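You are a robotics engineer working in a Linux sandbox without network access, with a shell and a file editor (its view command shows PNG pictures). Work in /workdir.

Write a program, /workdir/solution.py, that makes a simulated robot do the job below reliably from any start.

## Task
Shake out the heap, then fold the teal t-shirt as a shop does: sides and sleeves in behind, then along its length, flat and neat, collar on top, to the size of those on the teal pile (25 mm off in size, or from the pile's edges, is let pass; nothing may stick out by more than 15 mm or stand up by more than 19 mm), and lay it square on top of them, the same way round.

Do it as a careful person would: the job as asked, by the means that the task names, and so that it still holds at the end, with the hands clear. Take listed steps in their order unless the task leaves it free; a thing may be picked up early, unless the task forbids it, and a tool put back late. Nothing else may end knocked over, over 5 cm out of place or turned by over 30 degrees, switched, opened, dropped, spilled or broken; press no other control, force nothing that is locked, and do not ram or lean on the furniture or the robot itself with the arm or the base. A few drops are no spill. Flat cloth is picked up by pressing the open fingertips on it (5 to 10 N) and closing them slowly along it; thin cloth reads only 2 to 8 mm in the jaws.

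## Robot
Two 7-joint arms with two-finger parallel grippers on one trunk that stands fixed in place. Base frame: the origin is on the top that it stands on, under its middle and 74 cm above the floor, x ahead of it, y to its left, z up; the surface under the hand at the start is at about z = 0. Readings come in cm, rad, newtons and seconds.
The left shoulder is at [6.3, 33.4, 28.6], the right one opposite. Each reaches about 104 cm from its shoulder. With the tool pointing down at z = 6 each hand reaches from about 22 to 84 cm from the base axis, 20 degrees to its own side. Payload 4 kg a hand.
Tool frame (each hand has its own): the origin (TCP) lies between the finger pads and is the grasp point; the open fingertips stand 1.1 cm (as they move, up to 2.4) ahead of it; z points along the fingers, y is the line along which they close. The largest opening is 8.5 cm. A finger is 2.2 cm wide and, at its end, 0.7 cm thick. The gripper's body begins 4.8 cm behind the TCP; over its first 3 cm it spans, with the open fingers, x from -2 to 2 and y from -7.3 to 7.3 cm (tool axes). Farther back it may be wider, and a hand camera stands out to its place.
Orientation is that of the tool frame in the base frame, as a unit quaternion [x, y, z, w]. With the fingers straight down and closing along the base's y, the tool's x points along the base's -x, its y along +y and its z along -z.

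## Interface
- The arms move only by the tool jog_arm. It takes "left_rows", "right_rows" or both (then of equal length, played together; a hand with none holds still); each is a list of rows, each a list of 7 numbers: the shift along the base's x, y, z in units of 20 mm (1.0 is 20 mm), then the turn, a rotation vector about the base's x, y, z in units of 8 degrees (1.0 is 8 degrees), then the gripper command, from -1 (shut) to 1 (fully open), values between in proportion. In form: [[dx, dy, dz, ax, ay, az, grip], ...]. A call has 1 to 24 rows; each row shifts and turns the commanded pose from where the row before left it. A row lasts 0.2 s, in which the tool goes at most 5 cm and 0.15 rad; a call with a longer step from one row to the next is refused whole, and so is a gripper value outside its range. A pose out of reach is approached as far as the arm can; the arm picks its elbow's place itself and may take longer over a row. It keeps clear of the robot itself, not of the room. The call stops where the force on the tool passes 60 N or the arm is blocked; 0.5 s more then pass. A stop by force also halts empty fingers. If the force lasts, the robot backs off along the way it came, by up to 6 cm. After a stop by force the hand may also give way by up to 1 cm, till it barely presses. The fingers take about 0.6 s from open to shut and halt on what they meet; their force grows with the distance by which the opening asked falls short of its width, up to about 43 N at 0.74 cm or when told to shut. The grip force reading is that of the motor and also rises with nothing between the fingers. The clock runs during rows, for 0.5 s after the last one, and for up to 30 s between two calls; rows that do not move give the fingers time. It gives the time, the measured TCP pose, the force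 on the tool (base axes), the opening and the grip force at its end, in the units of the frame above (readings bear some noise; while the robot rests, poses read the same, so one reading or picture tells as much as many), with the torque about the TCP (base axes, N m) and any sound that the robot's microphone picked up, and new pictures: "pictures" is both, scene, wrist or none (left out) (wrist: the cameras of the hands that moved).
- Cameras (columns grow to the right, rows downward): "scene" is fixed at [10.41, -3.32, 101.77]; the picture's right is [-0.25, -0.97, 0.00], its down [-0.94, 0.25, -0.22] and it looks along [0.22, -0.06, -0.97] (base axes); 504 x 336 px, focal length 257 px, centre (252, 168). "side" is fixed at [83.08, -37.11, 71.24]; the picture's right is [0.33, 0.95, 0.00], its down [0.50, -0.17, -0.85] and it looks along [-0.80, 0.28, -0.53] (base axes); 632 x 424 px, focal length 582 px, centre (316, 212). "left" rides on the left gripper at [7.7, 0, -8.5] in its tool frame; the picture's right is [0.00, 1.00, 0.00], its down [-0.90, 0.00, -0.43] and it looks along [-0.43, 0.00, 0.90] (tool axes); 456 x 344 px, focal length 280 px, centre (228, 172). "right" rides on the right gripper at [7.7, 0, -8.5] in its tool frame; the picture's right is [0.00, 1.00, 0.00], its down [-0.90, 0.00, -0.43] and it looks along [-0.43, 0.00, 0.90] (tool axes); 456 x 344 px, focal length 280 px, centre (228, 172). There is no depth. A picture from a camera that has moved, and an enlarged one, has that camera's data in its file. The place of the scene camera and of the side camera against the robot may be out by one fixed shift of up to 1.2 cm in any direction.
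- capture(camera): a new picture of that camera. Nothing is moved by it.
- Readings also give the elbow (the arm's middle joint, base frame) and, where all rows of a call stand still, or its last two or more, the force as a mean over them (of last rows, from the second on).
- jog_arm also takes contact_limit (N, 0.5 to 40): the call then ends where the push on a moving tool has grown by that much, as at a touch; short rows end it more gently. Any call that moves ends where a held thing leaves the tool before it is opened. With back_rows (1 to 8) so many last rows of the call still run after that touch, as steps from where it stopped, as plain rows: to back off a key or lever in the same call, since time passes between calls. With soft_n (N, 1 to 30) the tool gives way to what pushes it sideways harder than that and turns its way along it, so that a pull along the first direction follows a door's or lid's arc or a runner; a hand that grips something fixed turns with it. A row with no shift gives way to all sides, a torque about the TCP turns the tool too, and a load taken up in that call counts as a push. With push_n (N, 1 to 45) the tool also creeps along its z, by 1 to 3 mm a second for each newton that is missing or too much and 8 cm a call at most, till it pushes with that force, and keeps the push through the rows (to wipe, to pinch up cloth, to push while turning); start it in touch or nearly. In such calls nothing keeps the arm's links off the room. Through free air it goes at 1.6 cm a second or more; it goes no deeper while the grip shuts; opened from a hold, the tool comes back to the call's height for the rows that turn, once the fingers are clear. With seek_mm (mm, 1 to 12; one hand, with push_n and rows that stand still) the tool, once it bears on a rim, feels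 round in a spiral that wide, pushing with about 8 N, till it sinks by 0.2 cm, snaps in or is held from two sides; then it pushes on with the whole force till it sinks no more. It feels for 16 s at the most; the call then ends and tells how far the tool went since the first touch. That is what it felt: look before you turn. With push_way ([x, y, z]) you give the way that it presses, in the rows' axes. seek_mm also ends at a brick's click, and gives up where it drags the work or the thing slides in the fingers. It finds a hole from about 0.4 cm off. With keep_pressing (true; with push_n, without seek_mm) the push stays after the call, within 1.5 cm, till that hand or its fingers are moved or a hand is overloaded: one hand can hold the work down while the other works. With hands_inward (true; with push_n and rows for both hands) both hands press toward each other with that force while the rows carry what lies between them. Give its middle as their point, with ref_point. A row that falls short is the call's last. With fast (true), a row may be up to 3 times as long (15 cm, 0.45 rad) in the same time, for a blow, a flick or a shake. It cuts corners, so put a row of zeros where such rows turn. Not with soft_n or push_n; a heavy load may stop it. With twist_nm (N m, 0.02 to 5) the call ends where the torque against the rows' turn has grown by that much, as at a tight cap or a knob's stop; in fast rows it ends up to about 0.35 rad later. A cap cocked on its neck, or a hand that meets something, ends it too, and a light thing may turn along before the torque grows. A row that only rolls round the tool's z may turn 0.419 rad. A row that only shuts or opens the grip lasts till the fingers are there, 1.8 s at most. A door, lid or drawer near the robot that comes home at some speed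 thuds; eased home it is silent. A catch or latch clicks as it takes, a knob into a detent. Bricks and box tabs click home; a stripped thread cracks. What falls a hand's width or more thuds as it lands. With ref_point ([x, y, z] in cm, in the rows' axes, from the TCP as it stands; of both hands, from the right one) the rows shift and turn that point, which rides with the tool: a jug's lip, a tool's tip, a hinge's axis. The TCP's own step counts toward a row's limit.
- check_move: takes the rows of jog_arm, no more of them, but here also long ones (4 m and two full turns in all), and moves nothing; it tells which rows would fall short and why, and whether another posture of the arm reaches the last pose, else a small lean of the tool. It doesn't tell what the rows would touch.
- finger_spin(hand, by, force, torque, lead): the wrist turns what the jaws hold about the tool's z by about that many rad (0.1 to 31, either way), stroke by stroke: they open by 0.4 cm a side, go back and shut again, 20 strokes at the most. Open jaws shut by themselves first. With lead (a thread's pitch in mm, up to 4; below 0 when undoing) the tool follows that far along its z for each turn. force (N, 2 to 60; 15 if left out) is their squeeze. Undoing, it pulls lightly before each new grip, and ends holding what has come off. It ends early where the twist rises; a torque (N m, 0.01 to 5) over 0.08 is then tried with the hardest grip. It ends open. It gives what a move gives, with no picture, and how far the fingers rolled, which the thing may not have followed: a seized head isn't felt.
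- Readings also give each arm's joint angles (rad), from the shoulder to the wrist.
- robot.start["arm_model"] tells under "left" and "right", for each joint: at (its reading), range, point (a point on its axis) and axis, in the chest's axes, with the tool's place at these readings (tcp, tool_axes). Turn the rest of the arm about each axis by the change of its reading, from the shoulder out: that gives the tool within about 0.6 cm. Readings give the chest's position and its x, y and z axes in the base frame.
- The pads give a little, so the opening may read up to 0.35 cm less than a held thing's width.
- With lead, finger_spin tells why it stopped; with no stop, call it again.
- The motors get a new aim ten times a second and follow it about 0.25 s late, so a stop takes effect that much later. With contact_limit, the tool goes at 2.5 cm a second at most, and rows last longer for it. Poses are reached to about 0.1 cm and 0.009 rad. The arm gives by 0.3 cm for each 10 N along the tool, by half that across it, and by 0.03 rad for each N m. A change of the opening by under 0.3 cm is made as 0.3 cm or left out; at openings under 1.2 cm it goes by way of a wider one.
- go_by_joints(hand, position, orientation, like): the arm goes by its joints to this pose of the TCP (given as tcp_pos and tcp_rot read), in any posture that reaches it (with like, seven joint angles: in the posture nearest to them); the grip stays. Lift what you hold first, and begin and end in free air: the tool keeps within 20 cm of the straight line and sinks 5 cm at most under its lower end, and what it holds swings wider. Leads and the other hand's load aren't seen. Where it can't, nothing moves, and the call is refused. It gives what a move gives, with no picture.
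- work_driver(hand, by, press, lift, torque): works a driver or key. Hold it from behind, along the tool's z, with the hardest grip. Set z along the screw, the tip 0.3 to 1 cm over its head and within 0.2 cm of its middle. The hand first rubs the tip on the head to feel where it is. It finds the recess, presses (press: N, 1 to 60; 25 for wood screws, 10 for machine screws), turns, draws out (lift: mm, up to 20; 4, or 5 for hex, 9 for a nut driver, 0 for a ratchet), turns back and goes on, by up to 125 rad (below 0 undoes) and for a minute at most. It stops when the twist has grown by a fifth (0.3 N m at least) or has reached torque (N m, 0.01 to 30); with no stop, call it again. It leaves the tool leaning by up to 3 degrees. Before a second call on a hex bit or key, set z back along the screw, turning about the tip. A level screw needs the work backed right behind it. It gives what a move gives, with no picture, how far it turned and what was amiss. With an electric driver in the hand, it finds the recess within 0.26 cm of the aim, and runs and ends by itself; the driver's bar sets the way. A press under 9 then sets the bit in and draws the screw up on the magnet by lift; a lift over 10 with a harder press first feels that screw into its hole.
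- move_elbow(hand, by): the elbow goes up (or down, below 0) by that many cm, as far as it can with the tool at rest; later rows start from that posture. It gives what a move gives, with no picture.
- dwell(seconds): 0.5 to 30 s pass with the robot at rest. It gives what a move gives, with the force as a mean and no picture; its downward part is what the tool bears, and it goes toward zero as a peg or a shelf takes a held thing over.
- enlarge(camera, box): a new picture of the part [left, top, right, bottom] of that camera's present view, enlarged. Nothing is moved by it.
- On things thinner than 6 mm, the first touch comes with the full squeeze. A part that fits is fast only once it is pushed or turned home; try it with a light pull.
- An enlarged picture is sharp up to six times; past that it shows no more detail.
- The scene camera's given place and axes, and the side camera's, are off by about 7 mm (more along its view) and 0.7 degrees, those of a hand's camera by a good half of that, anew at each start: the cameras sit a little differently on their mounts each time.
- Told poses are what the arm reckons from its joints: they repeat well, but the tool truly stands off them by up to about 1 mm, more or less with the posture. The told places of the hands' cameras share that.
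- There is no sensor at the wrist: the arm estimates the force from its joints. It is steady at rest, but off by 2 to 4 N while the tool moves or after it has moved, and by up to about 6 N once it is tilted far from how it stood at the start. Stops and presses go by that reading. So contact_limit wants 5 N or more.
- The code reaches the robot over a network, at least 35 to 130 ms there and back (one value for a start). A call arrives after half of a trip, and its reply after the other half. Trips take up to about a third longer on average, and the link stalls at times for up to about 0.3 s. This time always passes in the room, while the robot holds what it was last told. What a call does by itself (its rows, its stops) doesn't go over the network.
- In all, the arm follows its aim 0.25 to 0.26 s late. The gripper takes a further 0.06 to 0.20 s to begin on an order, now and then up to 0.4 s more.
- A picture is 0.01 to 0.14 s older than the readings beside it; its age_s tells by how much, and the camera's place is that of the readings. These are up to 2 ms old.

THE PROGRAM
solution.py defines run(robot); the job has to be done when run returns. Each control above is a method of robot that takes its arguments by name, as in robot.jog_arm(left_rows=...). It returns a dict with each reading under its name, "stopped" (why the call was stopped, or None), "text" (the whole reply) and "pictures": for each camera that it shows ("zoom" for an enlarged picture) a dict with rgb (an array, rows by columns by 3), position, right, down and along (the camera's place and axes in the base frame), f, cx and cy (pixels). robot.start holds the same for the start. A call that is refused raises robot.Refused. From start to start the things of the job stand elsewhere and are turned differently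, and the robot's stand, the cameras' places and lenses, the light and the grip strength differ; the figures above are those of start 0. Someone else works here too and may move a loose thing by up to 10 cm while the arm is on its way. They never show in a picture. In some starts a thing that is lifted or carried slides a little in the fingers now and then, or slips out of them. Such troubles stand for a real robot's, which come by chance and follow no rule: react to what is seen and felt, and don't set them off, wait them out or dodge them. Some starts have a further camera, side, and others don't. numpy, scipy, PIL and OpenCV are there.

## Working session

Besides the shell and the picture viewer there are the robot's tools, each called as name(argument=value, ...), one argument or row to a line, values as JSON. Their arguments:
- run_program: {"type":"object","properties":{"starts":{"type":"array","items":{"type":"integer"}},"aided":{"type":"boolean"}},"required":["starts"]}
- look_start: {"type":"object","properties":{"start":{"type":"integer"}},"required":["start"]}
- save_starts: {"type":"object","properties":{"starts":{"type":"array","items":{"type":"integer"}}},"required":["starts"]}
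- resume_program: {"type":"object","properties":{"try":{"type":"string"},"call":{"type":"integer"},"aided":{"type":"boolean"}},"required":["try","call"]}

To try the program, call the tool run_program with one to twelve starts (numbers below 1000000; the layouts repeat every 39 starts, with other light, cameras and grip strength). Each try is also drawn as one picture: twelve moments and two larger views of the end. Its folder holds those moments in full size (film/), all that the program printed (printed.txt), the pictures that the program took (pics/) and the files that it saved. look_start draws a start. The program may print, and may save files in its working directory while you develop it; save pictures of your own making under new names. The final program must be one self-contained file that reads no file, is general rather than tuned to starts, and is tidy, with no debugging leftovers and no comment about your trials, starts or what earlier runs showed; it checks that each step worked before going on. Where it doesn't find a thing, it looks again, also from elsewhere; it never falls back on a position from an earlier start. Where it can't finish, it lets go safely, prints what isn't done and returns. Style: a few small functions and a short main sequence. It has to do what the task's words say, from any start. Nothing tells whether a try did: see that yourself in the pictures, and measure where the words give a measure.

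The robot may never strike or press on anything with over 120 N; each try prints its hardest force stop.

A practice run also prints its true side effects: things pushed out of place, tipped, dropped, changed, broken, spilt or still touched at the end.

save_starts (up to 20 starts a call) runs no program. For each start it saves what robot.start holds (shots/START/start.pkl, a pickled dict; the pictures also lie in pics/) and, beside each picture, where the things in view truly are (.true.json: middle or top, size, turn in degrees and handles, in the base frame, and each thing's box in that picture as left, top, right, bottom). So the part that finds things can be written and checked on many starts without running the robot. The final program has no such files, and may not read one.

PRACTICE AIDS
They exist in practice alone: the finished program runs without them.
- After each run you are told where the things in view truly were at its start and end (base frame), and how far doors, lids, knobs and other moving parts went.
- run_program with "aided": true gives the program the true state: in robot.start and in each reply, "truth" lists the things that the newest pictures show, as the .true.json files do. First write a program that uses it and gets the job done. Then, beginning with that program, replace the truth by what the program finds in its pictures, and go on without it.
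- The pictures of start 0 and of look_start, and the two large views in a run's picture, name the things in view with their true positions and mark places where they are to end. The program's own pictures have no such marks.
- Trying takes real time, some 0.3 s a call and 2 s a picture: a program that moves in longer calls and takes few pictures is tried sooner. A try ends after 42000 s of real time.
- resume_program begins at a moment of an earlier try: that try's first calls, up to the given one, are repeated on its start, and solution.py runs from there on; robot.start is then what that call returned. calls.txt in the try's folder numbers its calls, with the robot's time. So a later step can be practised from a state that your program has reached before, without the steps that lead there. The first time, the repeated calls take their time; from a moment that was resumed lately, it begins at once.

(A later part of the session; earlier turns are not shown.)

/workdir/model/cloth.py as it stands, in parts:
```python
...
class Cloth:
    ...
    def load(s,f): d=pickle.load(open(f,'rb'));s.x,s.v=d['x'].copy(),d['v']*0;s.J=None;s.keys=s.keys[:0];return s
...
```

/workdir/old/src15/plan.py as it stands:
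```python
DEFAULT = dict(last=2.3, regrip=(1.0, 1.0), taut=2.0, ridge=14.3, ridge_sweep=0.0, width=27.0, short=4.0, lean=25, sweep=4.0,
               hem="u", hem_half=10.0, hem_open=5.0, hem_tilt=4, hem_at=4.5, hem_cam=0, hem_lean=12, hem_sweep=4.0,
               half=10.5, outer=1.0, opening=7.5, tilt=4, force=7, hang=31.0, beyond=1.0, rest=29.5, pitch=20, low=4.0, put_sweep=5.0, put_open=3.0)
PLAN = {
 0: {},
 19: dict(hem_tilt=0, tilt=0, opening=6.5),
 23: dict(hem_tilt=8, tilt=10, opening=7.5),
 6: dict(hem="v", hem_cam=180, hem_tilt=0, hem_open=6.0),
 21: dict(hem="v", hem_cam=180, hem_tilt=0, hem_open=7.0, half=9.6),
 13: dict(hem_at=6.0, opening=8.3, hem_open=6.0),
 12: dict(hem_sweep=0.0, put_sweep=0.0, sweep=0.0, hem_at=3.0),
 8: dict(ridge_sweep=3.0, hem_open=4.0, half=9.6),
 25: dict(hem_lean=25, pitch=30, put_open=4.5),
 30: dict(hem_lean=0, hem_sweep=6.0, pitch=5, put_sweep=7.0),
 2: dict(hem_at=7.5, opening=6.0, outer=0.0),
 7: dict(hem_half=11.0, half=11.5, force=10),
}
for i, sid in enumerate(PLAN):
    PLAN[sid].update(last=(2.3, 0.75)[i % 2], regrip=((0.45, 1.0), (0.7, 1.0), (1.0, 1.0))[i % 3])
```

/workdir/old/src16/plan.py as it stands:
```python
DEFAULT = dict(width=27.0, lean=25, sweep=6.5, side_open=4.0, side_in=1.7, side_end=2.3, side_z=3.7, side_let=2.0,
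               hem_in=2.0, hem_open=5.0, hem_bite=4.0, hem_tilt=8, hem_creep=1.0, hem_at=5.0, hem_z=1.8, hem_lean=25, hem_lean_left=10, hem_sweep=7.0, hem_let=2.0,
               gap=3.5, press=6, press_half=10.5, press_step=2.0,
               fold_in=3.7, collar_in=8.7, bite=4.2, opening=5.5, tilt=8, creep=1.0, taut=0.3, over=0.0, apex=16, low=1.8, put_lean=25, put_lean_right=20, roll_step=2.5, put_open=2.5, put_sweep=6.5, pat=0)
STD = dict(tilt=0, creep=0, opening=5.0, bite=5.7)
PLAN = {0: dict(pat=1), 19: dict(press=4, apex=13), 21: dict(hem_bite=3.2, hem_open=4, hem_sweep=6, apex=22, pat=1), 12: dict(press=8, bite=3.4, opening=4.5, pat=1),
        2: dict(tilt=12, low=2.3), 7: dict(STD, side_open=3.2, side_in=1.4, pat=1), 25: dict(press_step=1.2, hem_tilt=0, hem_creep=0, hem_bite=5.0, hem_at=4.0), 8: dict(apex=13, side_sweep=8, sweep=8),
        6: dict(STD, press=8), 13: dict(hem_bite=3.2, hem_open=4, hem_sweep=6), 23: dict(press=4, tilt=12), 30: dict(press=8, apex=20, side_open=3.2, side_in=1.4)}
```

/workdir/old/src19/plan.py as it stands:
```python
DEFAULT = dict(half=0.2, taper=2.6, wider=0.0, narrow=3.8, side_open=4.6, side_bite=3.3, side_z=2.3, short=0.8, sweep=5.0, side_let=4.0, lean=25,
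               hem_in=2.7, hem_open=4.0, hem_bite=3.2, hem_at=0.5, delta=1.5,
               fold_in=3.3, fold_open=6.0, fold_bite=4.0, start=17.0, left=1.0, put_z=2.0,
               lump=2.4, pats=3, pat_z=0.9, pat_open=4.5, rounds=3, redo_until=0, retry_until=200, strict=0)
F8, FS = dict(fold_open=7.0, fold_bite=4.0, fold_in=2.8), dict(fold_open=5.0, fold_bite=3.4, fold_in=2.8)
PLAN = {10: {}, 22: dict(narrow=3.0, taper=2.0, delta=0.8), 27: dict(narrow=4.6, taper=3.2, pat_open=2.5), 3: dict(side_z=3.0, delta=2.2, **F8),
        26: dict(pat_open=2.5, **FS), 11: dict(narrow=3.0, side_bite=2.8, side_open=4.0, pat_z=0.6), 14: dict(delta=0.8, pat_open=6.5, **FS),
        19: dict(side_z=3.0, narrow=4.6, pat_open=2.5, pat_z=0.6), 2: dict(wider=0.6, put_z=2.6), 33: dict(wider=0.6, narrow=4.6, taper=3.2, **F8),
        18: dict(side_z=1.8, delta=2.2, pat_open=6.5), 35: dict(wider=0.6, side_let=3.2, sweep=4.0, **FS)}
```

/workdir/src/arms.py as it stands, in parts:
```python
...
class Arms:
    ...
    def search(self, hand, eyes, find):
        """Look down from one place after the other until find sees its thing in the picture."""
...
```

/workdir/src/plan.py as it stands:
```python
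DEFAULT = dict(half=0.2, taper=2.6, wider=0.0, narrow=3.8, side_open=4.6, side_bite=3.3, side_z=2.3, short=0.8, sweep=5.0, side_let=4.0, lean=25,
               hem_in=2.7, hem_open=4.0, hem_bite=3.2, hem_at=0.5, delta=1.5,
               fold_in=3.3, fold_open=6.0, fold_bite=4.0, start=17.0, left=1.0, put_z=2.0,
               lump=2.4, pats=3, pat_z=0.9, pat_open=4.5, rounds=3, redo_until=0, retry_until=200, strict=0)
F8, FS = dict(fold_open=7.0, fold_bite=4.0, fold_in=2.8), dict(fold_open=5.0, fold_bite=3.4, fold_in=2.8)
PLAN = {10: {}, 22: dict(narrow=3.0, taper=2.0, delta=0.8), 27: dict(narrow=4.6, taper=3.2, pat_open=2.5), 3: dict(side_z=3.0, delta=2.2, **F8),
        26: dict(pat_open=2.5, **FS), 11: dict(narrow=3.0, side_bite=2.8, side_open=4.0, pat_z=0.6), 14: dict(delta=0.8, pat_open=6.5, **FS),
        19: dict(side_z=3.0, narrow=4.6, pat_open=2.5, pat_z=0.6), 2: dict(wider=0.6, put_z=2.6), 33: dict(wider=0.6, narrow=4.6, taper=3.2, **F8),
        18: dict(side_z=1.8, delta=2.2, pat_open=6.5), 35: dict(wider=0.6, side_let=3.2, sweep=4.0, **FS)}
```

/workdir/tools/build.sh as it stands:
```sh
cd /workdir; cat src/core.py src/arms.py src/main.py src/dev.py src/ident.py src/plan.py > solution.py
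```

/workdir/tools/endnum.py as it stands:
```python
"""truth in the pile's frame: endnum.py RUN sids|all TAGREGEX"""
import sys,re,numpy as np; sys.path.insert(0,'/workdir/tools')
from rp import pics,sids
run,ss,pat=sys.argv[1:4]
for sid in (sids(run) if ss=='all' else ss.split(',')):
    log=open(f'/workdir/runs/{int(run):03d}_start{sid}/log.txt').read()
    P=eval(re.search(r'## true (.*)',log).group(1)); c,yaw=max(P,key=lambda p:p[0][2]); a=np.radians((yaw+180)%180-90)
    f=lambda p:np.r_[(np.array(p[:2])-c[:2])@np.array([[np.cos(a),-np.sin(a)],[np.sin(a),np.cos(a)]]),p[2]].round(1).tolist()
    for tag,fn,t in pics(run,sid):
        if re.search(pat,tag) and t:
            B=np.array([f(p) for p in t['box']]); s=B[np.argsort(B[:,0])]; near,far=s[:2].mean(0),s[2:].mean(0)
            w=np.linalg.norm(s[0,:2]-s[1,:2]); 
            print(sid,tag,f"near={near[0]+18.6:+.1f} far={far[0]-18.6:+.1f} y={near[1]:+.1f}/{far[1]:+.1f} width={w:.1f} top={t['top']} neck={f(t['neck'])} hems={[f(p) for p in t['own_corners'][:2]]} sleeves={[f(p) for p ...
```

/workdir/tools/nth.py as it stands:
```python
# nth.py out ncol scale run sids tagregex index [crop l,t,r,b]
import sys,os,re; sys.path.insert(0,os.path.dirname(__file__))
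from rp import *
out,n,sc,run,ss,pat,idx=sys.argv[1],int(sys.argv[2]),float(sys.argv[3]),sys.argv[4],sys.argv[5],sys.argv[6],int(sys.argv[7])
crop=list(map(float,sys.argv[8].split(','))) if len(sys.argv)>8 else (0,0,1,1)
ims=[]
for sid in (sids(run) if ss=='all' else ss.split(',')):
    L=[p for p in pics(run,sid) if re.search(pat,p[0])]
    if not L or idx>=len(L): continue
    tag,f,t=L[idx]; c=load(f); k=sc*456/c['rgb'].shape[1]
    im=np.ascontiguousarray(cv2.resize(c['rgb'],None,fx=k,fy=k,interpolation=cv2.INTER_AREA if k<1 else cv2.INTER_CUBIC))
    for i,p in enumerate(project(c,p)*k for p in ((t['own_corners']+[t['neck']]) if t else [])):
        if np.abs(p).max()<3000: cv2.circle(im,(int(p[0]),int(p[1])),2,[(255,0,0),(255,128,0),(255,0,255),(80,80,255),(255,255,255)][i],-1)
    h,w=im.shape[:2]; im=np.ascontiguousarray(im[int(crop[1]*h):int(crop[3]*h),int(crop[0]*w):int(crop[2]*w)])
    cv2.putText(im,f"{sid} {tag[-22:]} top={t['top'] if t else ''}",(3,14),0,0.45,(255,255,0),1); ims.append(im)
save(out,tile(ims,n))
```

View /workdir/view/a.png

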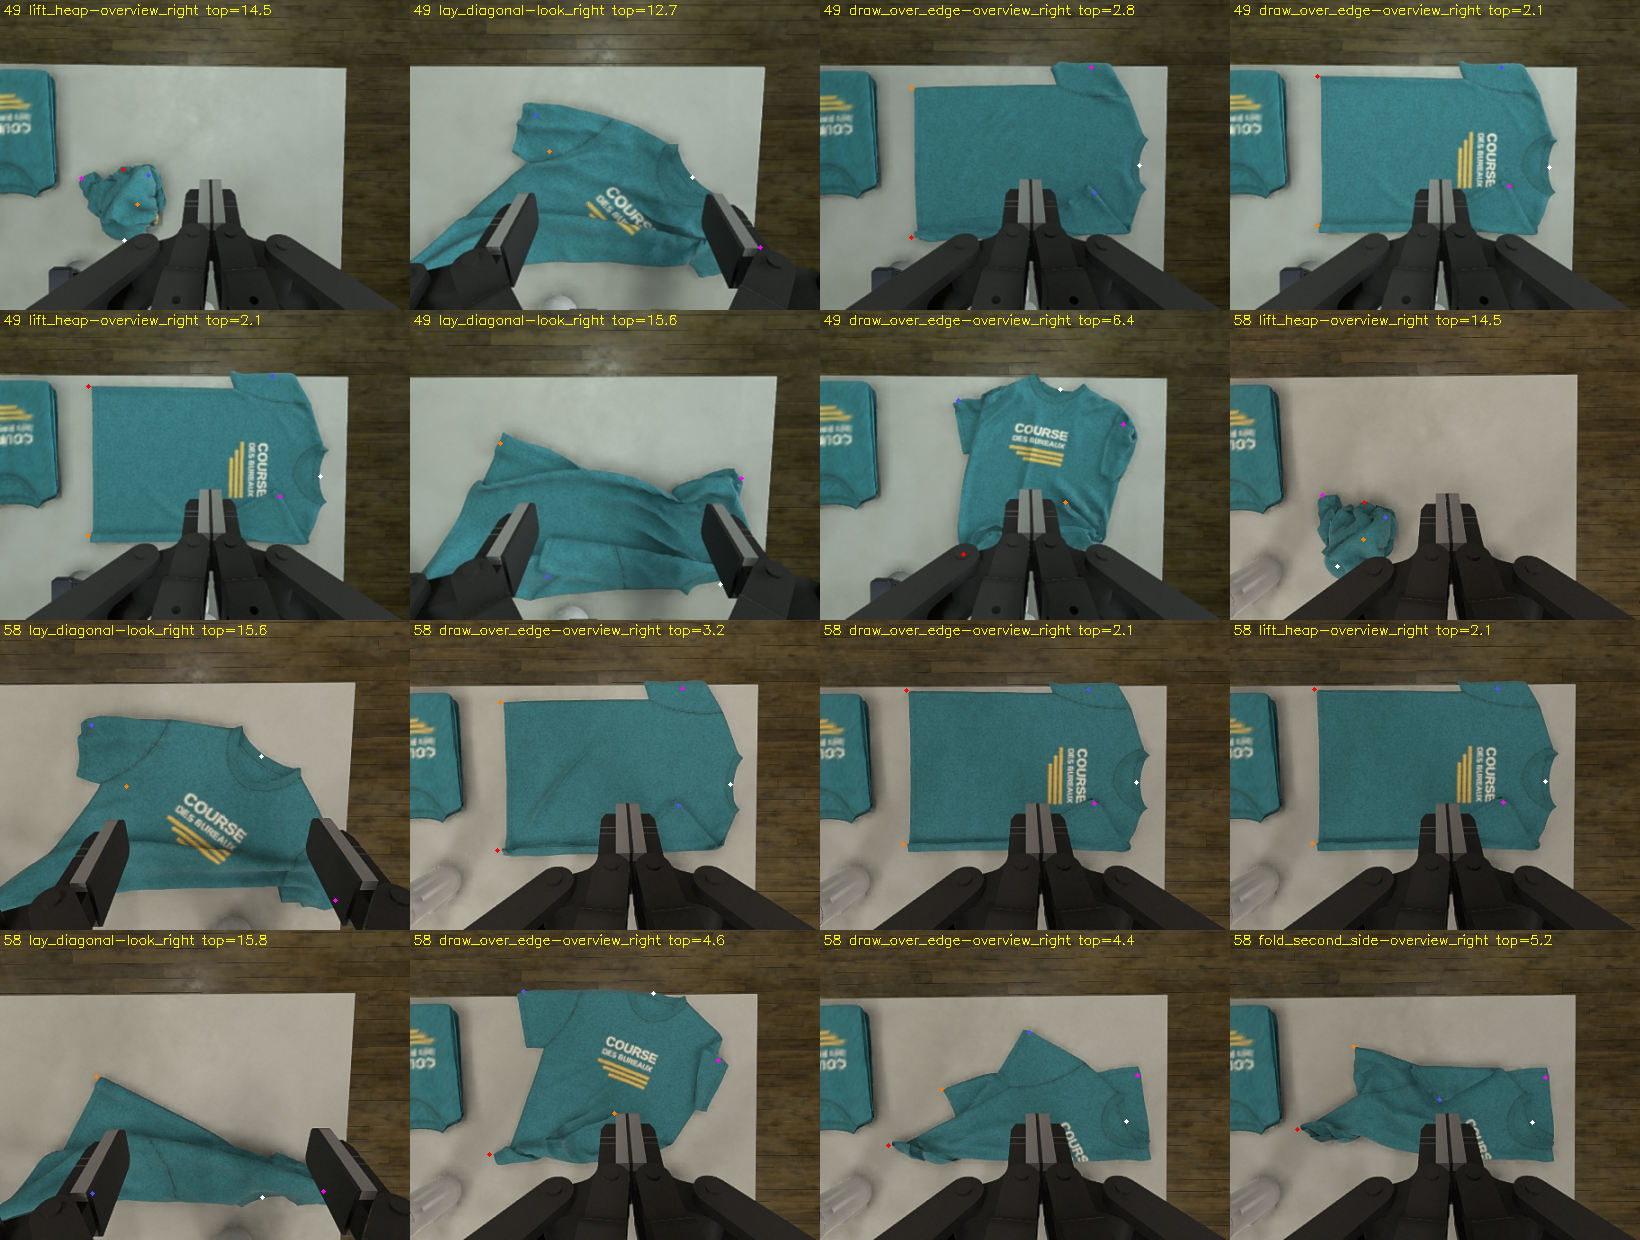

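```bash
cd /workdir; python - <<'EOF'
import re,glob
exec(open('src/plan.py').read())
for s in (41,42,50,53,57,61,65,66,72,74):
    log=open(f'runs/019_start{s}/log.txt').read()
    V=eval(re.search(r'start \d+ (\{.*\})',log).group(1))
    print('==',s,{k:v for k,v in V.items() if DEFAULT[k]!=v})
    L=log.split('\n'); i=[k for k,l in enumerate(L) if l.startswith('## half')][0]
    for l in L[i:]:
        if re.match(r'## (half|strip|packet|took|measures)|SOFT',l): print('  ',re.sub(r'middle=\[.*?\] ','',l[3:])[:190])
    print('   tops',re.findall(r'PIC (strip|check_packet\S*|end|pat\d)_left .* top (\S+)',log)[::1])
    print('   level',re.findall(r'level=(\S+)',log))
EOF
```

```text
== 41 {'fold_in': 2.8, 'fold_open': 5.0, 'fold_bite': 3.4, 'pat_open': 2.5}
   half near=[-13.5, -12.7] edges=[[18.1, 34.7], [65.5, 22.0]]
   took widths=[25.0, 40.0] forces=[25.2, 20.1]
   strip box={heading=87.35 length=68.36 width=26.69} sides=[[-2.5, 23.0], [-1.9, 24.2], [13.7, 24.8], [-0.4, 25.1], [-0.1, 24.8]]
   took widths=[47.0, 28.0] forces=[24.5, 24.9]
   packet box={heading=80.31 length=34.35 width=27.42}
   took widths=[75.0, 65.0] forces=[20.5, 21.3]
   tops [('check_packet-look', '4.5')]
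   level ['2.6', '3.2']
== 42 {'fold_in': 2.8, 'fold_open': 5.0, 'fold_bite': 3.4, 'pat_open': 2.5}
   half near=[-13.7, -13.8] edges=[[18.0, 34.8], [65.0, 20.3]]
   took widths=[32.0, 35.0] forces=[16.3, 21.6]
   strip box={heading=90.62 length=68.22 width=27.39} sides=[[-0.5, 26.5], [-0.2, 26.8], [8.7, 26.7], [-0.0, 26.7], [-0.1, 25.8]]
   took widths=[43.0, 23.0] forces=[26.9, 26.7]
   packet box={heading=85.43 length=36.59 width=29.73}
   took widths=[55.0, 75.0] forces=[17.7, 23.4]
   tops [('check_packet-look', '4.6')]
   level ['3.4', '3.6']
== 50 {'taper': 2.0, 'narrow': 3.0, 'delta': 0.8}
   half near=[-13.5, -13.2] edges=[[18.0, 34.7], [64.9, 22.3]]
   took widths=[31.0, 37.0] forces=[31.3, 35.1]
   strip box={heading=90.87 length=67.85 width=26.29} sides=[[0.2, 26.0], [0.3, 26.1], [8.4, 25.8], [0.1, 25.0], [-0.1, 23.9]]
   took widths=[24.0, 31.0] forces=[32.4, 36.0]
   packet box={heading=84.05 length=35.36 width=27.43}
   took widths=[75.0, 85.0] forces=[16.5, 36.1]
   measures collar=-0.27 fold=0.47 length=0.14 left_side=-0.15 right_side=-0.35 width=-1.1 turn=1.93 outline=0.63 height=5.1
   measures collar=-0.55 fold=0.47 length=0.42 left_side=0.15 right_side=0.25 width=-0.5 turn=0.11 outline=0.6 height=4.1
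   measures collar=-0.59 fold=0.17 length=0.16 left_side=0.15 right_side=0.25 width=-0.2 turn=-0.24 outline=0.64 height=4.0
   measures collar=-0.57 fold=1.07 length=1.04 left_side=0.15 right_side=-0.05 width=-0.2 turn=-0.07 outline=0.75 height=4.3
   tops [('check_packet-look', '4.4'), ('end', '8.6'), ('end', '8.6'), ('pat0', '7.6'), ('pat0', '7.6'), ('pat1', '7.4'), ('pat1', '7.4'), ('pat2', '7.4'), ('pat2', '7.4')]
   level ['3.5', '3.3']
== 53 {'taper': 2.0, 'narrow': 3.0, 'delta': 0.8}
   half near=[-13.8, -15.1] edges=[[18.1, 35.5], [66.0, 20.8]]
   took widths=[24.0, 31.0] forces=[32.4, 42.6]
   strip box={heading=88.82 length=68.79 width=27.22} sides=[[-0.7, 26.1], [0.1, 26.5], [10.1, 26.7], [0.3, 26.5], [0.2, 25.7]]
   took widths=[24.0, 31.0] forces=[42.6, 43.1]
   packet box={heading=84.29 length=35.55 width=28.63}
   took widths=[85.0, 85.0] forces=[20.0, 23.8]
   measures collar=-0.06 fold=1.35 length=0.81 left_side=0.85 right_side=0.35 width=0.9 turn=1.52 outline=0.38 height=4.3
   measures collar=-0.3 fold=1.05 length=0.75 left_side=1.15 right_side=0.95 width=1.5 turn=0.13 outline=0.54 height=3.7
   measures collar=-0.26 fold=1.05 length=0.71 left_side=1.15 right_side=0.95 width=1.5 turn=-0.8 outline=0.49 height=3.7
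   measures collar=-0.25 fold=1.05 length=0.7 left_side=1.15 right_side=0.95 width=1.8 turn=-0.92 outline=0.37 height=3.2
   tops [('check_packet-look', '4.3'), ('end', '7.7'), ('end', '7.7'), ('pat0', '7.3'), ('pat0', '7.3'), ('pat1', '6.9'), ('pat1', '6.9'), ('pat2', '6.8'), ('pat2', '6.8')]
   level ['3.3', '3.3']
== 57 {}
   half near=[-14.4, -15.0] edges=[[17.1, 34.1], [66.4, 22.1]]
   took widths=[21.0, 28.0] forces=[38.9, 37.4]
   strip box={heading=90.97 length=69.13 width=27.1} sides=[[-0.1, 26.9], [0.1, 26.8], [8.5, 26.8], [0.0, 26.2], [-0.0, 25.8]]
   took widths=[0.0, 21.0] forces=[17.1, 28.5]
   took widths=[21.0, 21.0] forces=[39.0, 28.7]
   packet box={heading=83.77 length=36.89 width=28.1}
   took widths=[71.0, 64.0] forces=[14.3, 22.4]
   measures collar=-0.37 fold=1.95 length=1.72 left_side=1.9 right_side=2.6 width=3.3 turn=-3.47 outline=1.51 height=4.1
   measures collar=-0.73 fold=1.35 length=1.48 left_side=1.9 right_side=2.0 width=3.6 turn=-2.23 outline=1.56 height=3.8
   measures collar=-0.63 fold=1.65 length=1.68 left_side=2.2 right_side=2.0 width=3.6 turn=-2.23 outline=1.27 height=3.4
   measures collar=-0.73 fold=1.65 length=1.78 left_side=2.2 right_side=2.0 width=3.6 turn=-1.48 outline=1.64 height=3.3
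   tops [('check_packet-look', '6.5'), ('end', '7.8'), ('end', '7.8'), ('pat0', '7.5'), ('pat0', '7.5'), ('pat1', '7.2'), ('pat1', '7.2'), ('pat2', '7.1'), ('pat2', '7.1')]
   level ['3.3', '3.3']
== 61 {'taper': 2.0, 'narrow': 3.0, 'delta': 0.8}
   half near=[-12.9, -16.8] edges=[[17.7, 32.7], [67.3, 18.4]]
   took widths=[23.0, 29.0] forces=[26.0, 18.3]
   strip box={heading=89.17 length=69.38 width=27.02} sides=[[-0.1, 26.4], [0.1, 26.5], [16.1, 26.4], [0.0, 26.2], [-0.1, 25.7]]
   took widths=[31.0, 23.0] forces=[23.6, 26.0]
   packet box={heading=81.16 length=35.12 width=28.01}
   took widths=[81.0, 83.0] forces=[18.2, 17.7]
   measures collar=-1.55 fold=-0.85 length=0.1 left_side=2.18 right_side=-0.72 width=1.15 turn=2.94 outline=0.59 height=4.6
   measures collar=-1.79 fold=-1.15 length=0.04 left_side=2.48 right_side=-0.72 width=1.15 turn=1.23 outline=0.51 height=3.2
   measures collar=-1.87 fold=-1.15 length=0.11 left_side=2.48 right_side=-0.42 width=1.45 turn=0.84 outline=0.42 height=2.9
   measures collar=-1.84 fold=-1.15 length=0.09 left_side=2.48 right_side=-0.42 width=1.45 turn=0.62 outline=0.57 height=2.9
   tops [('check_packet-look', '4.6'), ('end', '8.4'), ('end', '8.4'), ('pat0', '7.1'), ('pat0', '7.1'), ('pat1', '6.8'), ('pat1', '6.8'), ('pat2', '6.9'), ('pat2', '6.9')]
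   level ['3.3', '3.8']
== 65 {'side_z': 3.0, 'delta': 2.2, 'fold_in': 2.8, 'fold_open': 7.0}
   half near=[-13.6, -17.5] edges=[[18.8, 34.7], [66.6, 18.9]]
   took widths=[20.0, 32.0] forces=[30.7, 30.0]
   strip box={heading=88.68 length=68.51 width=26.39} sides=[[-0.1, 25.5], [0.3, 26.1], [10.2, 26.2], [0.4, 25.9], [0.4, 25.7]]
   took widths=[23.0, 49.0] forces=[31.0, 30.8]
   packet box={heading=79.3 length=35.62 width=28.25}
   took widths=[79.0, 68.0] forces=[23.7, 25.2]
   measures collar=-0.33 fold=1.05 length=0.78 left_side=2.2 right_side=-0.7 width=0.9 turn=2.29 outline=1.15 height=4.4
   measures collar=-0.66 fold=1.05 length=1.11 left_side=2.5 right_side=-0.4 width=1.2 turn=1.33 outline=1.03 height=3.5
   measures collar=-0.82 fold=1.35 length=1.57 left_side=2.5 right_side=-0.1 width=1.8 turn=1.08 outline=1.07 height=3.5
   measures collar=-0.85 fold=0.45 length=0.7 left_side=2.5 right_side=-0.4 width=1.5 turn=1.12 outline=0.76 height=3.5
   tops [('check_packet-look', '4.5'), ('end', '7.9'), ('end', '7.9'), ('pat0', '7.0'), ('pat0', '7.0'), ('pat1', '7.1'), ('pat1', '7.1'), ('pat2', '7.0'), ('pat2', '7.0')]
   level ['3.4', '3.4']
== 66 {'taper': 2.0, 'narrow': 3.0, 'delta': 0.8}
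   half near=[-12.5, -13.4] edges=[[16.4, 31.7], [65.4, 21.4]]
   took widths=[24.0, 32.0] forces=[31.6, 24.9]
   strip box={heading=90.0 length=67.8 width=27.0} sides=[[0.2, 26.3], [0.0, 26.5], [14.6, 26.6], [0.0, 26.4], [-0.1, 25.1]]
   took widths=[20.0, 28.0] forces=[32.1, 32.0]
   packet box={heading=80.13 length=35.22 width=28.73}
   tops [('check_packet-look', '4.3')]
   level ['3.0', '3.1']
== 72 {}
   half near=[-13.0, -12.4] edges=[[16.3, 32.9], [65.2, 22.3]]
   took widths=[32.0, 12.0] forces=[23.0, 22.7]
   took widths=[32.0, 43.0] forces=[23.0, 17.4]
   strip box={heading=90.32 length=68.01 width=27.07} sides=[[-0.1, 26.6], [-0.1, 27.0], [16.2, 26.8], [0.4, 25.9], [-0.1, 25.1]]
   took widths=[24.0, 24.0] forces=[23.1, 21.3]
   packet box={heading=91.15 length=36.24 width=28.75}
   took widths=[84.0, 84.0] forces=[17.1, 22.0]
   tops [('check_packet-look', '5.5')]
   level ['3.5', '3.4']
== 74 {}
   half near=[-13.3, -15.2] edges=[[18.6, 35.6], [67.0, 21.4]]
   took widths=[24.0, 28.0] forces=[40.7, 45.1]
   strip box={heading=90.0 length=69.3 width=26.4} sides=[[-0.1, 26.3], [0.4, 26.2], [11.7, 25.9], [0.2, 25.5], [-0.2, 25.1]]
   took widths=[28.0, 24.0] forces=[18.1, 44.3]
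   packet box={heading=81.74 length=35.58 width=26.93}
   took widths=[73.0, 77.0] forces=[38.5, 37.1]
   measures collar=-0.1 fold=0.57 length=0.07 left_side=-0.38 right_side=-0.58 width=-1.56 turn=5.82 outline=0.61 height=4.8
   measures collar=-0.33 fold=1.47 length=1.19 left_side=-0.08 right_side=0.02 width=-0.66 turn=5.66 outline=0.67 height=3.8
   measures collar=-0.3 fold=1.17 length=0.86 left_side=-0.08 right_side=0.02 width=-0.66 turn=4.7 outline=0.77 height=3.7
   measures collar=-0.37 fold=0.87 length=0.64 left_side=-0.08 right_side=-0.28 width=-0.66 turn=4.34 outline=0.62 height=3.5
   tops [('check_packet-look', '4.4'), ('end', '8.1'), ('end', '8.1'), ('pat0', '7.2'), ('pat0', '7.2'), ('pat1', '7.2'), ('pat1', '7.2'), ('pat2', '7.2'), ('pat2', '7.2')]
   level ['3.4', '3.3']
```

```bash
cd /workdir; python tools/nth.py view/a.png 4 1.5 19 41,42,50,53,57,61,65,66,72,74 'fold_second_side-overview' 0 0.2,0.15,0.85,0.8; python tools/nth.py view/b.png 5 1.25 19 41,42,50,53,57,61,65,66,72,74 'check_packet' 0 0.2,0.05,0.8,0.75
```

```text
(no output)
```

View /workdir/view/a.png

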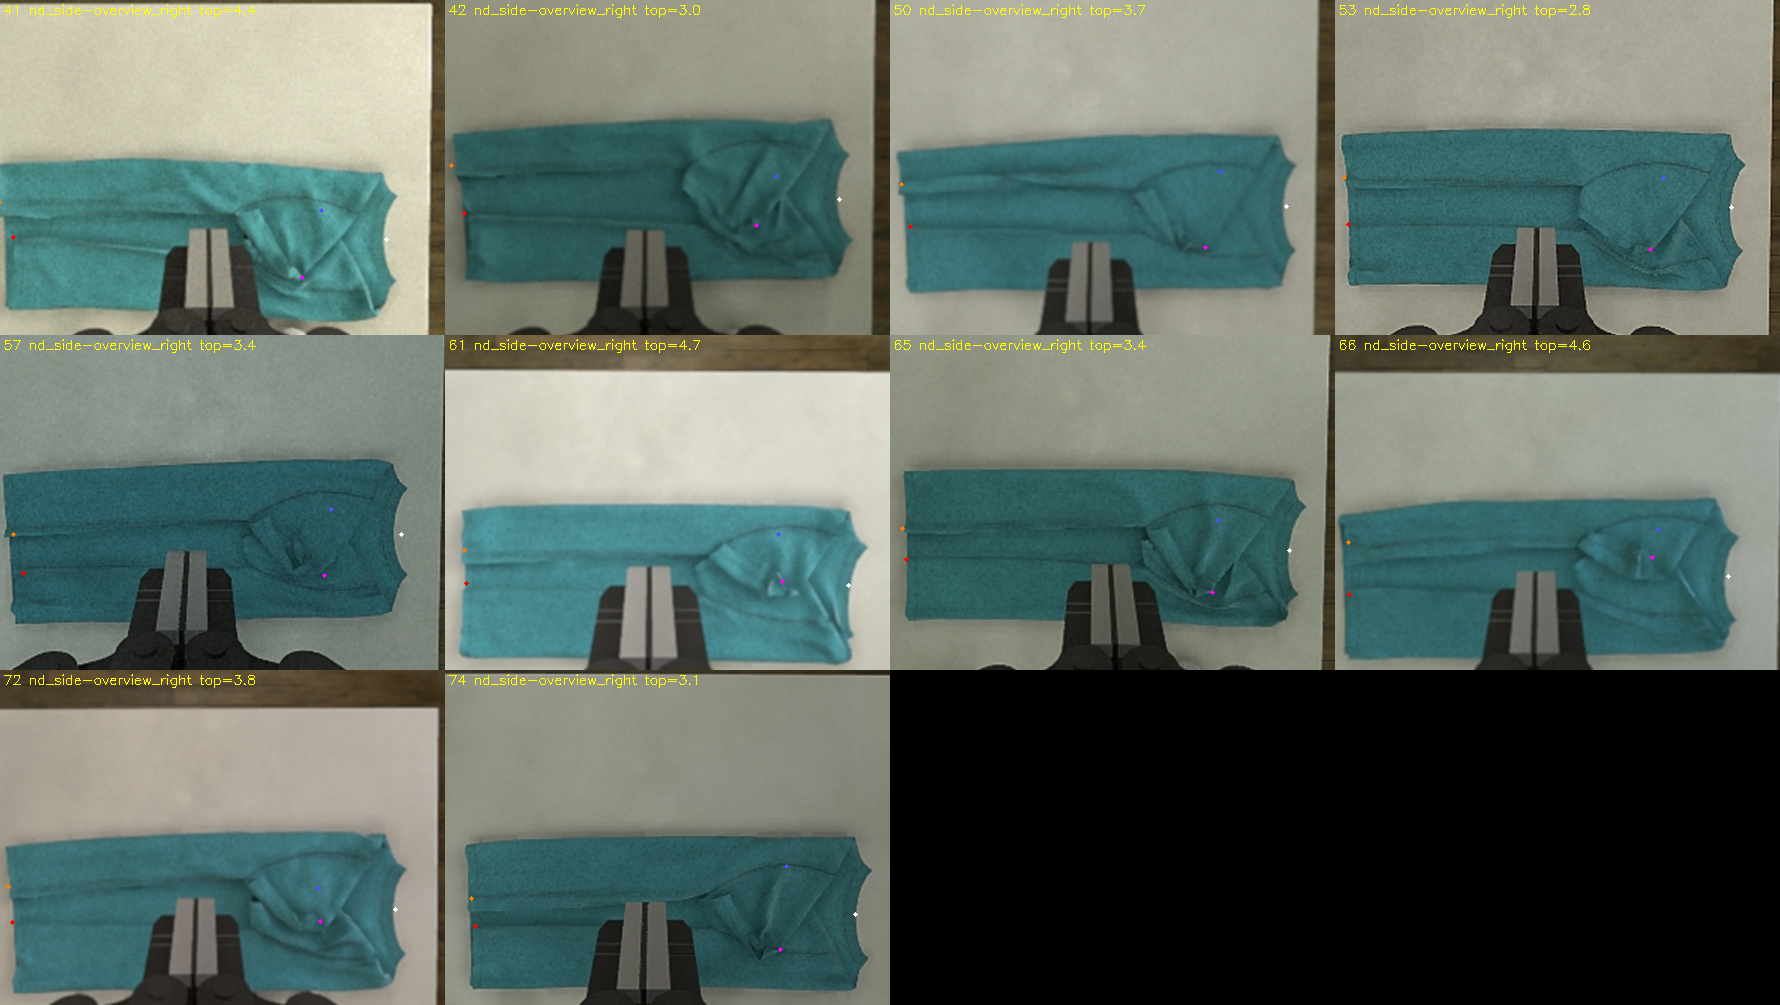

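View /workdir/view/b.png

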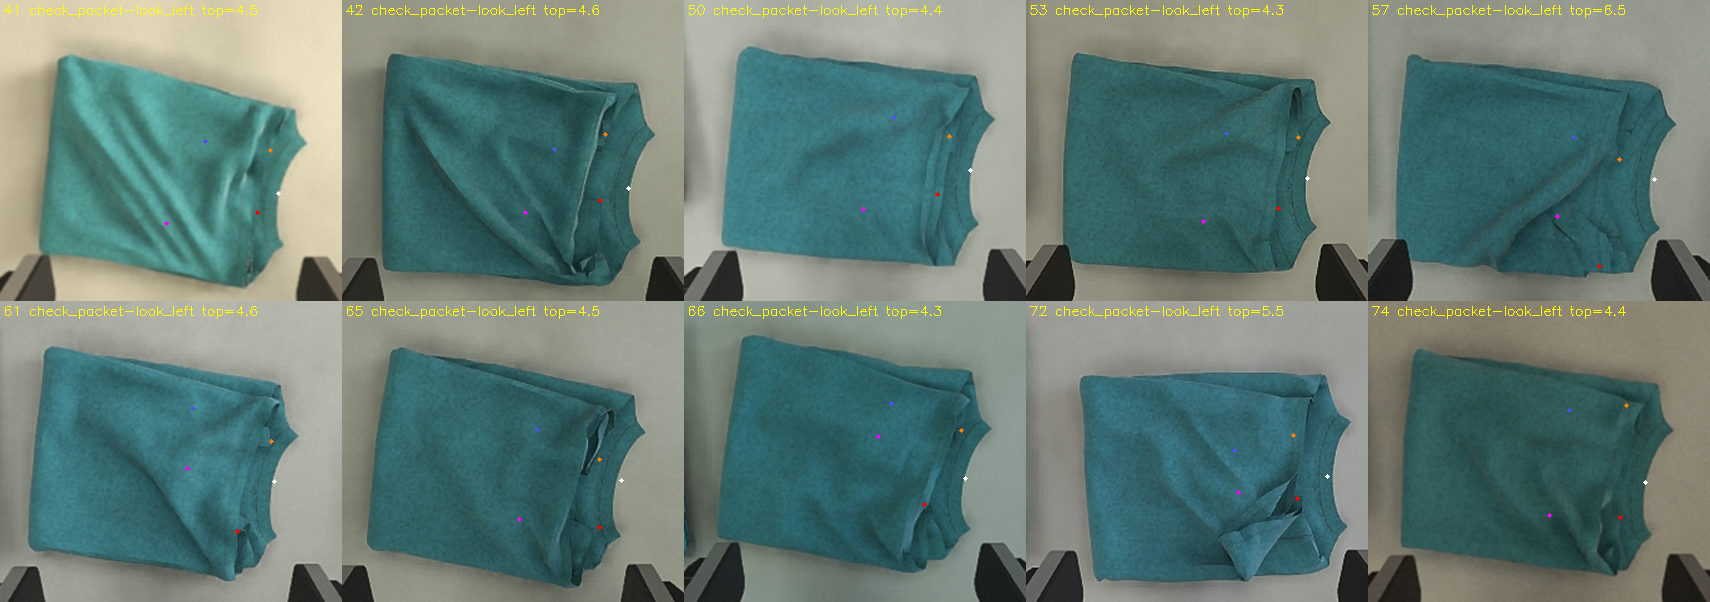

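```bash
cd /workdir; python tools/nth.py view/a.png 3 1.9 19 50,53,57,61,65,74 'pat2' 0 0.18,0.0,0.82,0.72; python tools/nth.py view/b.png 3 1.5 19 50,53,57,61,65,74 'low' 0 0.05,0.25,0.95,0.7; python tools/endnum.py 19 50,53,57,61,65,74 'end|pat2' | awk 'NR%2==1' | cut -c1-220
```

```text
50 end_left near=+3.8 far=+0.2 y=+0.8/+0.0 width=24.1 top=8.6 neck=[-16.9, 1.9, 4.1] hems=[[-7.1, -5.4, 4.2], [-7.6, 8.1, 4.6]] sleeves=[[-5.9, -0.2, 4.7], [-7.4, 4.8, 6.3]]
50 pat2_left near=+3.7 far=+0.0 y=+1.0/+0.1 width=25.0 top=7.4 neck=[-16.9, 1.9, 4.1] hems=[[-6.8, -5.3, 4.1], [-8.3, 8.2, 4.5]] sleeves=[[-5.7, -0.4, 4.7], [-7.5, 4.9, 5.6]]
53 end_left near=+4.2 far=+0.5 y=+0.2/+0.3 width=29.0 top=7.7 neck=[-15.8, 0.7, 4.1] hems=[[-8.0, -7.2, 5.5], [-9.7, 11.7, 4.3]] sleeves=[[-3.0, -0.4, 5.1], [-6.8, 1.8, 4.8]]
53 pat2_left near=+3.8 far=+0.4 y=+0.5/+0.3 width=29.1 top=6.8 neck=[-15.9, 0.5, 4.1] hems=[[-8.4, -7.2, 5.1], [-9.7, 12.1, 4.3]] sleeves=[[-2.9, -0.5, 4.4], [-6.9, 1.9, 4.6]]
57 end_left near=+4.2 far=+1.6 y=+2.2/+0.7 width=29.6 top=7.8 neck=[-16.4, 1.6, 4.1] hems=[[-5.8, -12.7, 4.7], [-6.7, 13.2, 4.5]] sleeves=[[-5.8, 1.6, 4.0], [-7.6, -0.3, 4.6]]
57 pat2_left near=+4.2 far=+0.8 y=+2.1/+0.3 width=29.5 top=7.1 neck=[-16.5, 1.6, 4.1] hems=[[-5.8, -13.3, 4.5], [-6.9, 13.3, 4.5]] sleeves=[[-5.4, 1.4, 4.2], [-7.5, -0.3, 4.5]]
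61 end_left near=+2.9 far=-1.6 y=+2.2/+1.8 width=27.1 top=8.4 neck=[-17.7, 0.2, 4.1] hems=[[-9.0, -4.6, 4.1], [-10.9, 13.7, 4.4]] sleeves=[[-7.5, 5.5, 4.5], [-8.0, 0.7, 4.4]]
61 pat2_left near=+2.1 far=-2.0 y=+1.9/+1.4 width=27.1 top=6.9 neck=[-17.8, 0.3, 4.1] hems=[[-9.7, -4.7, 4.1], [-11.2, 13.8, 4.0]] sleeves=[[-7.7, 5.3, 4.5], [-8.3, 0.9, 4.5]]
65 end_left near=+3.6 far=+0.5 y=+1.9/+2.2 width=28.2 top=7.9 neck=[-16.2, 1.8, 4.1] hems=[[-10.1, -7.5, 4.5], [-10.2, 11.6, 4.6]] sleeves=[[-6.7, 1.9, 5.2], [-8.0, 4.3, 5.5]]
65 pat2_left near=+4.1 far=+0.2 y=+1.3/+2.1 width=29.8 top=7.0 neck=[-16.3, 1.7, 4.1] hems=[[-10.0, -7.4, 4.3], [-10.9, 12.1, 4.3]] sleeves=[[-6.8, 1.7, 4.8], [-8.1, 4.3, 4.8]]
74 end_left near=+3.2 far=-0.1 y=+0.3/+0.9 width=25.6 top=8.1 neck=[-16.3, -0.4, 4.1] hems=[[-9.9, -4.9, 4.1], [-9.0, 8.9, 4.4]] sleeves=[[-6.7, -2.0, 5.0], [-6.9, 5.3, 7.0]]
74 pat2_left near=+3.4 far=-0.1 y=+0.5/+0.9 width=26.4 top=7.2 neck=[-16.4, -0.6, 4.1] hems=[[-10.0, -5.1, 4.1], [-9.5, 8.8, 4.6]] sleeves=[[-6.9, -2.0, 4.7], [-6.7, 5.6, 5.9]]
```

View /workdir/view/a.png

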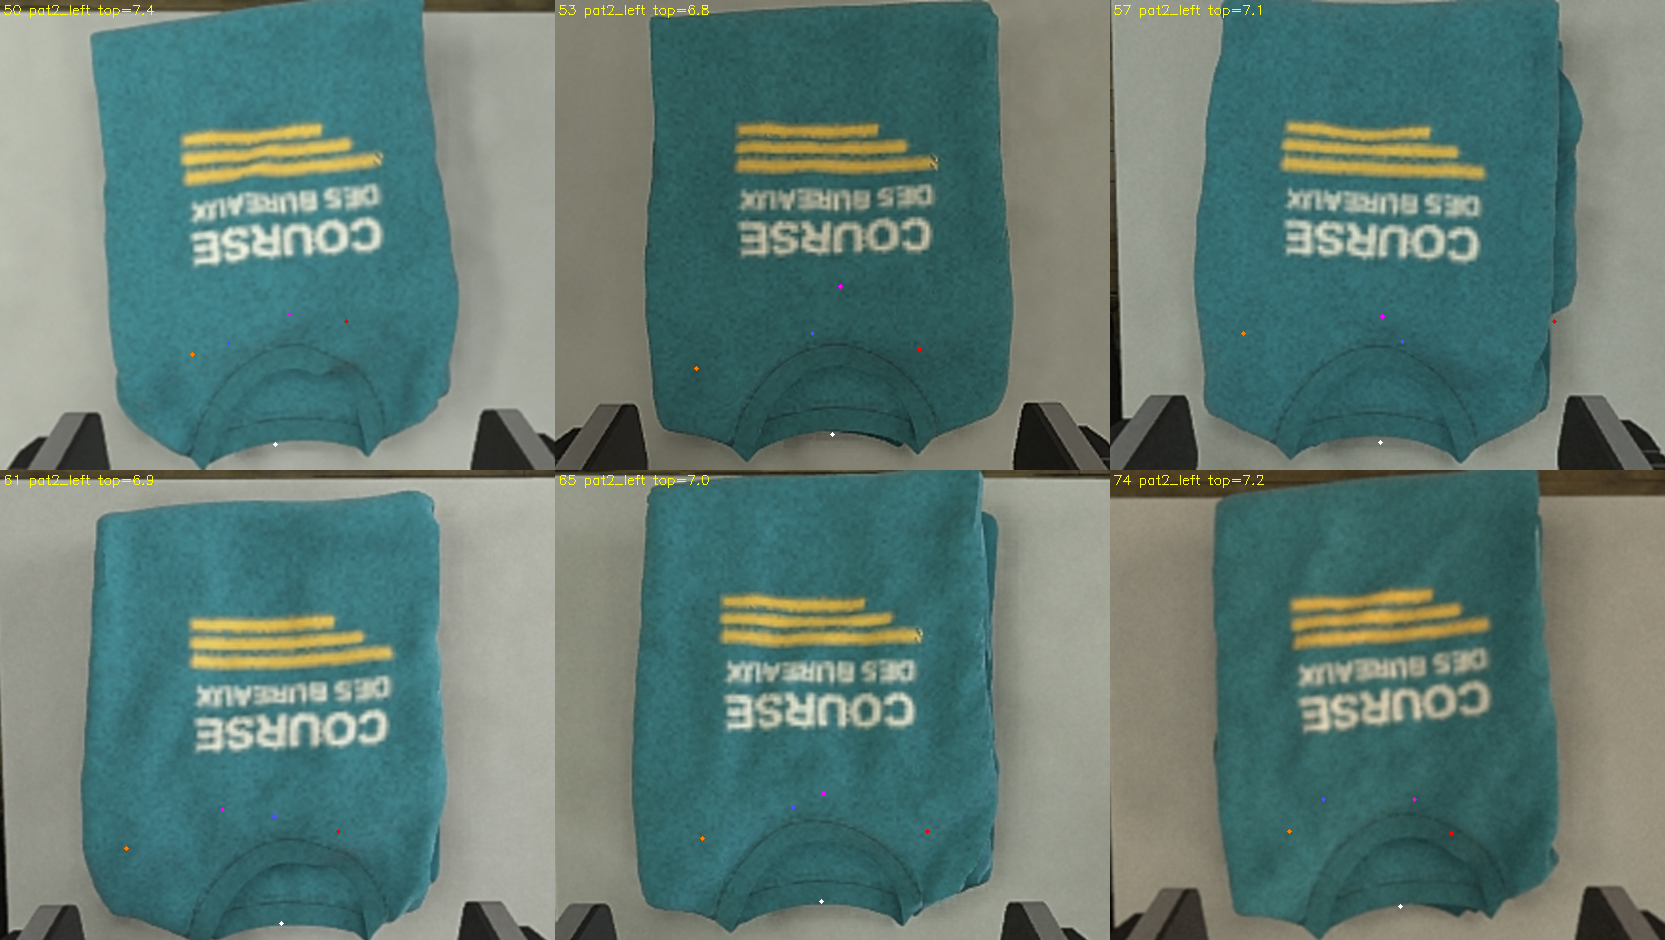

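View /workdir/view/b.png

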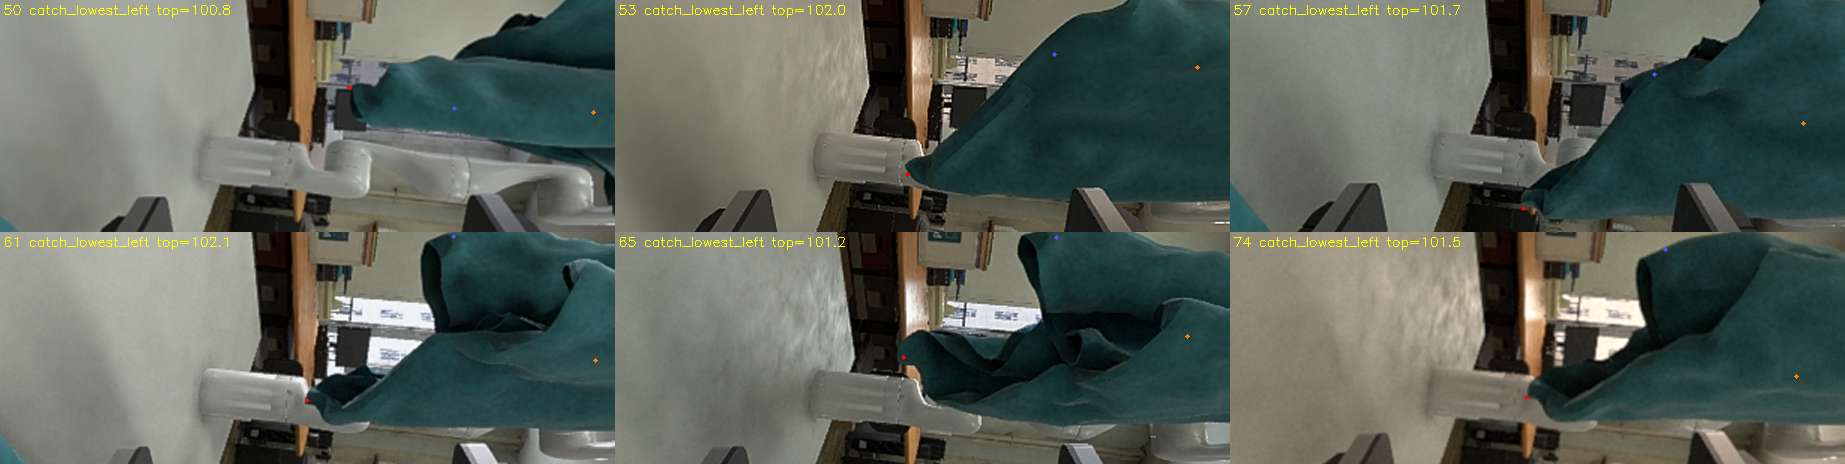

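```bash
cd /workdir; python tools/nth.py view/b.png 3 1.5 19 50,53,57,61,65,74 '^low' 0 0.05,0.3,0.95,0.7; cat tools/hm.py | head -30; cat shots/0/pics/000_scene.true.json | python -c "
import json,sys
d=json.load(sys.stdin)
for k,v in d.items():
    if k!='things': print(k,v)
for t in d['things']: print(t)"
```

```text
# hm.py out run sids [tag] : height maps of the end state
import sys,os,re; sys.path.insert(0,os.path.dirname(__file__))
from stereo import *
import rp
out,run,ss=sys.argv[1:4]; tags=(sys.argv[4] if len(sys.argv)>4 else 'end').split(','); ims=[]
for sid in (rp.sids(run) if ss=='all' else ss.split(',')):
    P={t:(load(f),tr) for t,f,tr in rp.pics(run,sid)}
    for tag in tags:
        if tag+'1_left' not in P: continue
        cams=[P[tag+'0_left'][0],P[tag+'1_left'][0]]; m=[cams[0]['position'][0]+4,cams[0]['position'][1]]
        Z,ok,q=heights(cams,m,half=(23,19)); tr=P[tag+'0_left'][1]; on=ok&(Z>4.2)
        print(sid,tag,np.percentile(Z[on],[5,25,50,75,95,99.5]).round(1),tr and tr['top'])
        a=show(Z,ok,4,9); b=np.ascontiguousarray(ortho(cams[1],m[0]-23,m[0]+23,m[1]-19,m[1]+19,0.2,5.5)); k=1.5
        im=cv2.resize(np.hstack([a[:b.shape[0],:b.shape[1]],b[:a.shape[0],:a.shape[1]]]),None,fx=k,fy=k); cv2.putText(im,f"{sid} {tag} top={tr and tr['top']} med={np.median(Z[on]):.1f}",(3,14),0,0.5,(255,255,255),1); ims.append(im)
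save(out,tile(ims,3))
time_s 0.0
{'name': 'teal t-shirt', 'centre': [18.2, -11.7, 4.4], 'corners': [[26.0, -20.1, 0.3], [26.8, 2.0, 0.7], [11.3, -0.4, 0.2], [10.8, -18.2, 6.2]], 'top_z': 14.5, 'own_corners': [[27.6, -12.3, 0.4], [16.8, -13.4, 0.2], [28.1, -0.2, 1.2], [24.0, -18.6, 0.1]], 'lies_open': 0.12, 'neck': [7.7, -6.9, 0.4], 'box': [231, 176, 297, 234]}
{'name': 'folded teal t-shirt', 'centre': [36.9, 24.4, 2.9], 'size': [28.6, 37.2, 2.0], 'yaw': 90.0, 'tilt': 0, 'foot_top_z': [2.0, 3.9], 'box': [127, 130, 210, 230]}
{'name': 'folded teal t-shirt', 'centre': [35.1, 25.3, 0.9], 'size': [28.6, 37.2, 2.0], 'yaw': 87.0, 'tilt': 0, 'foot_top_z': [-0.4, 2.2], 'box': [135, 136, 208, 231]}
```

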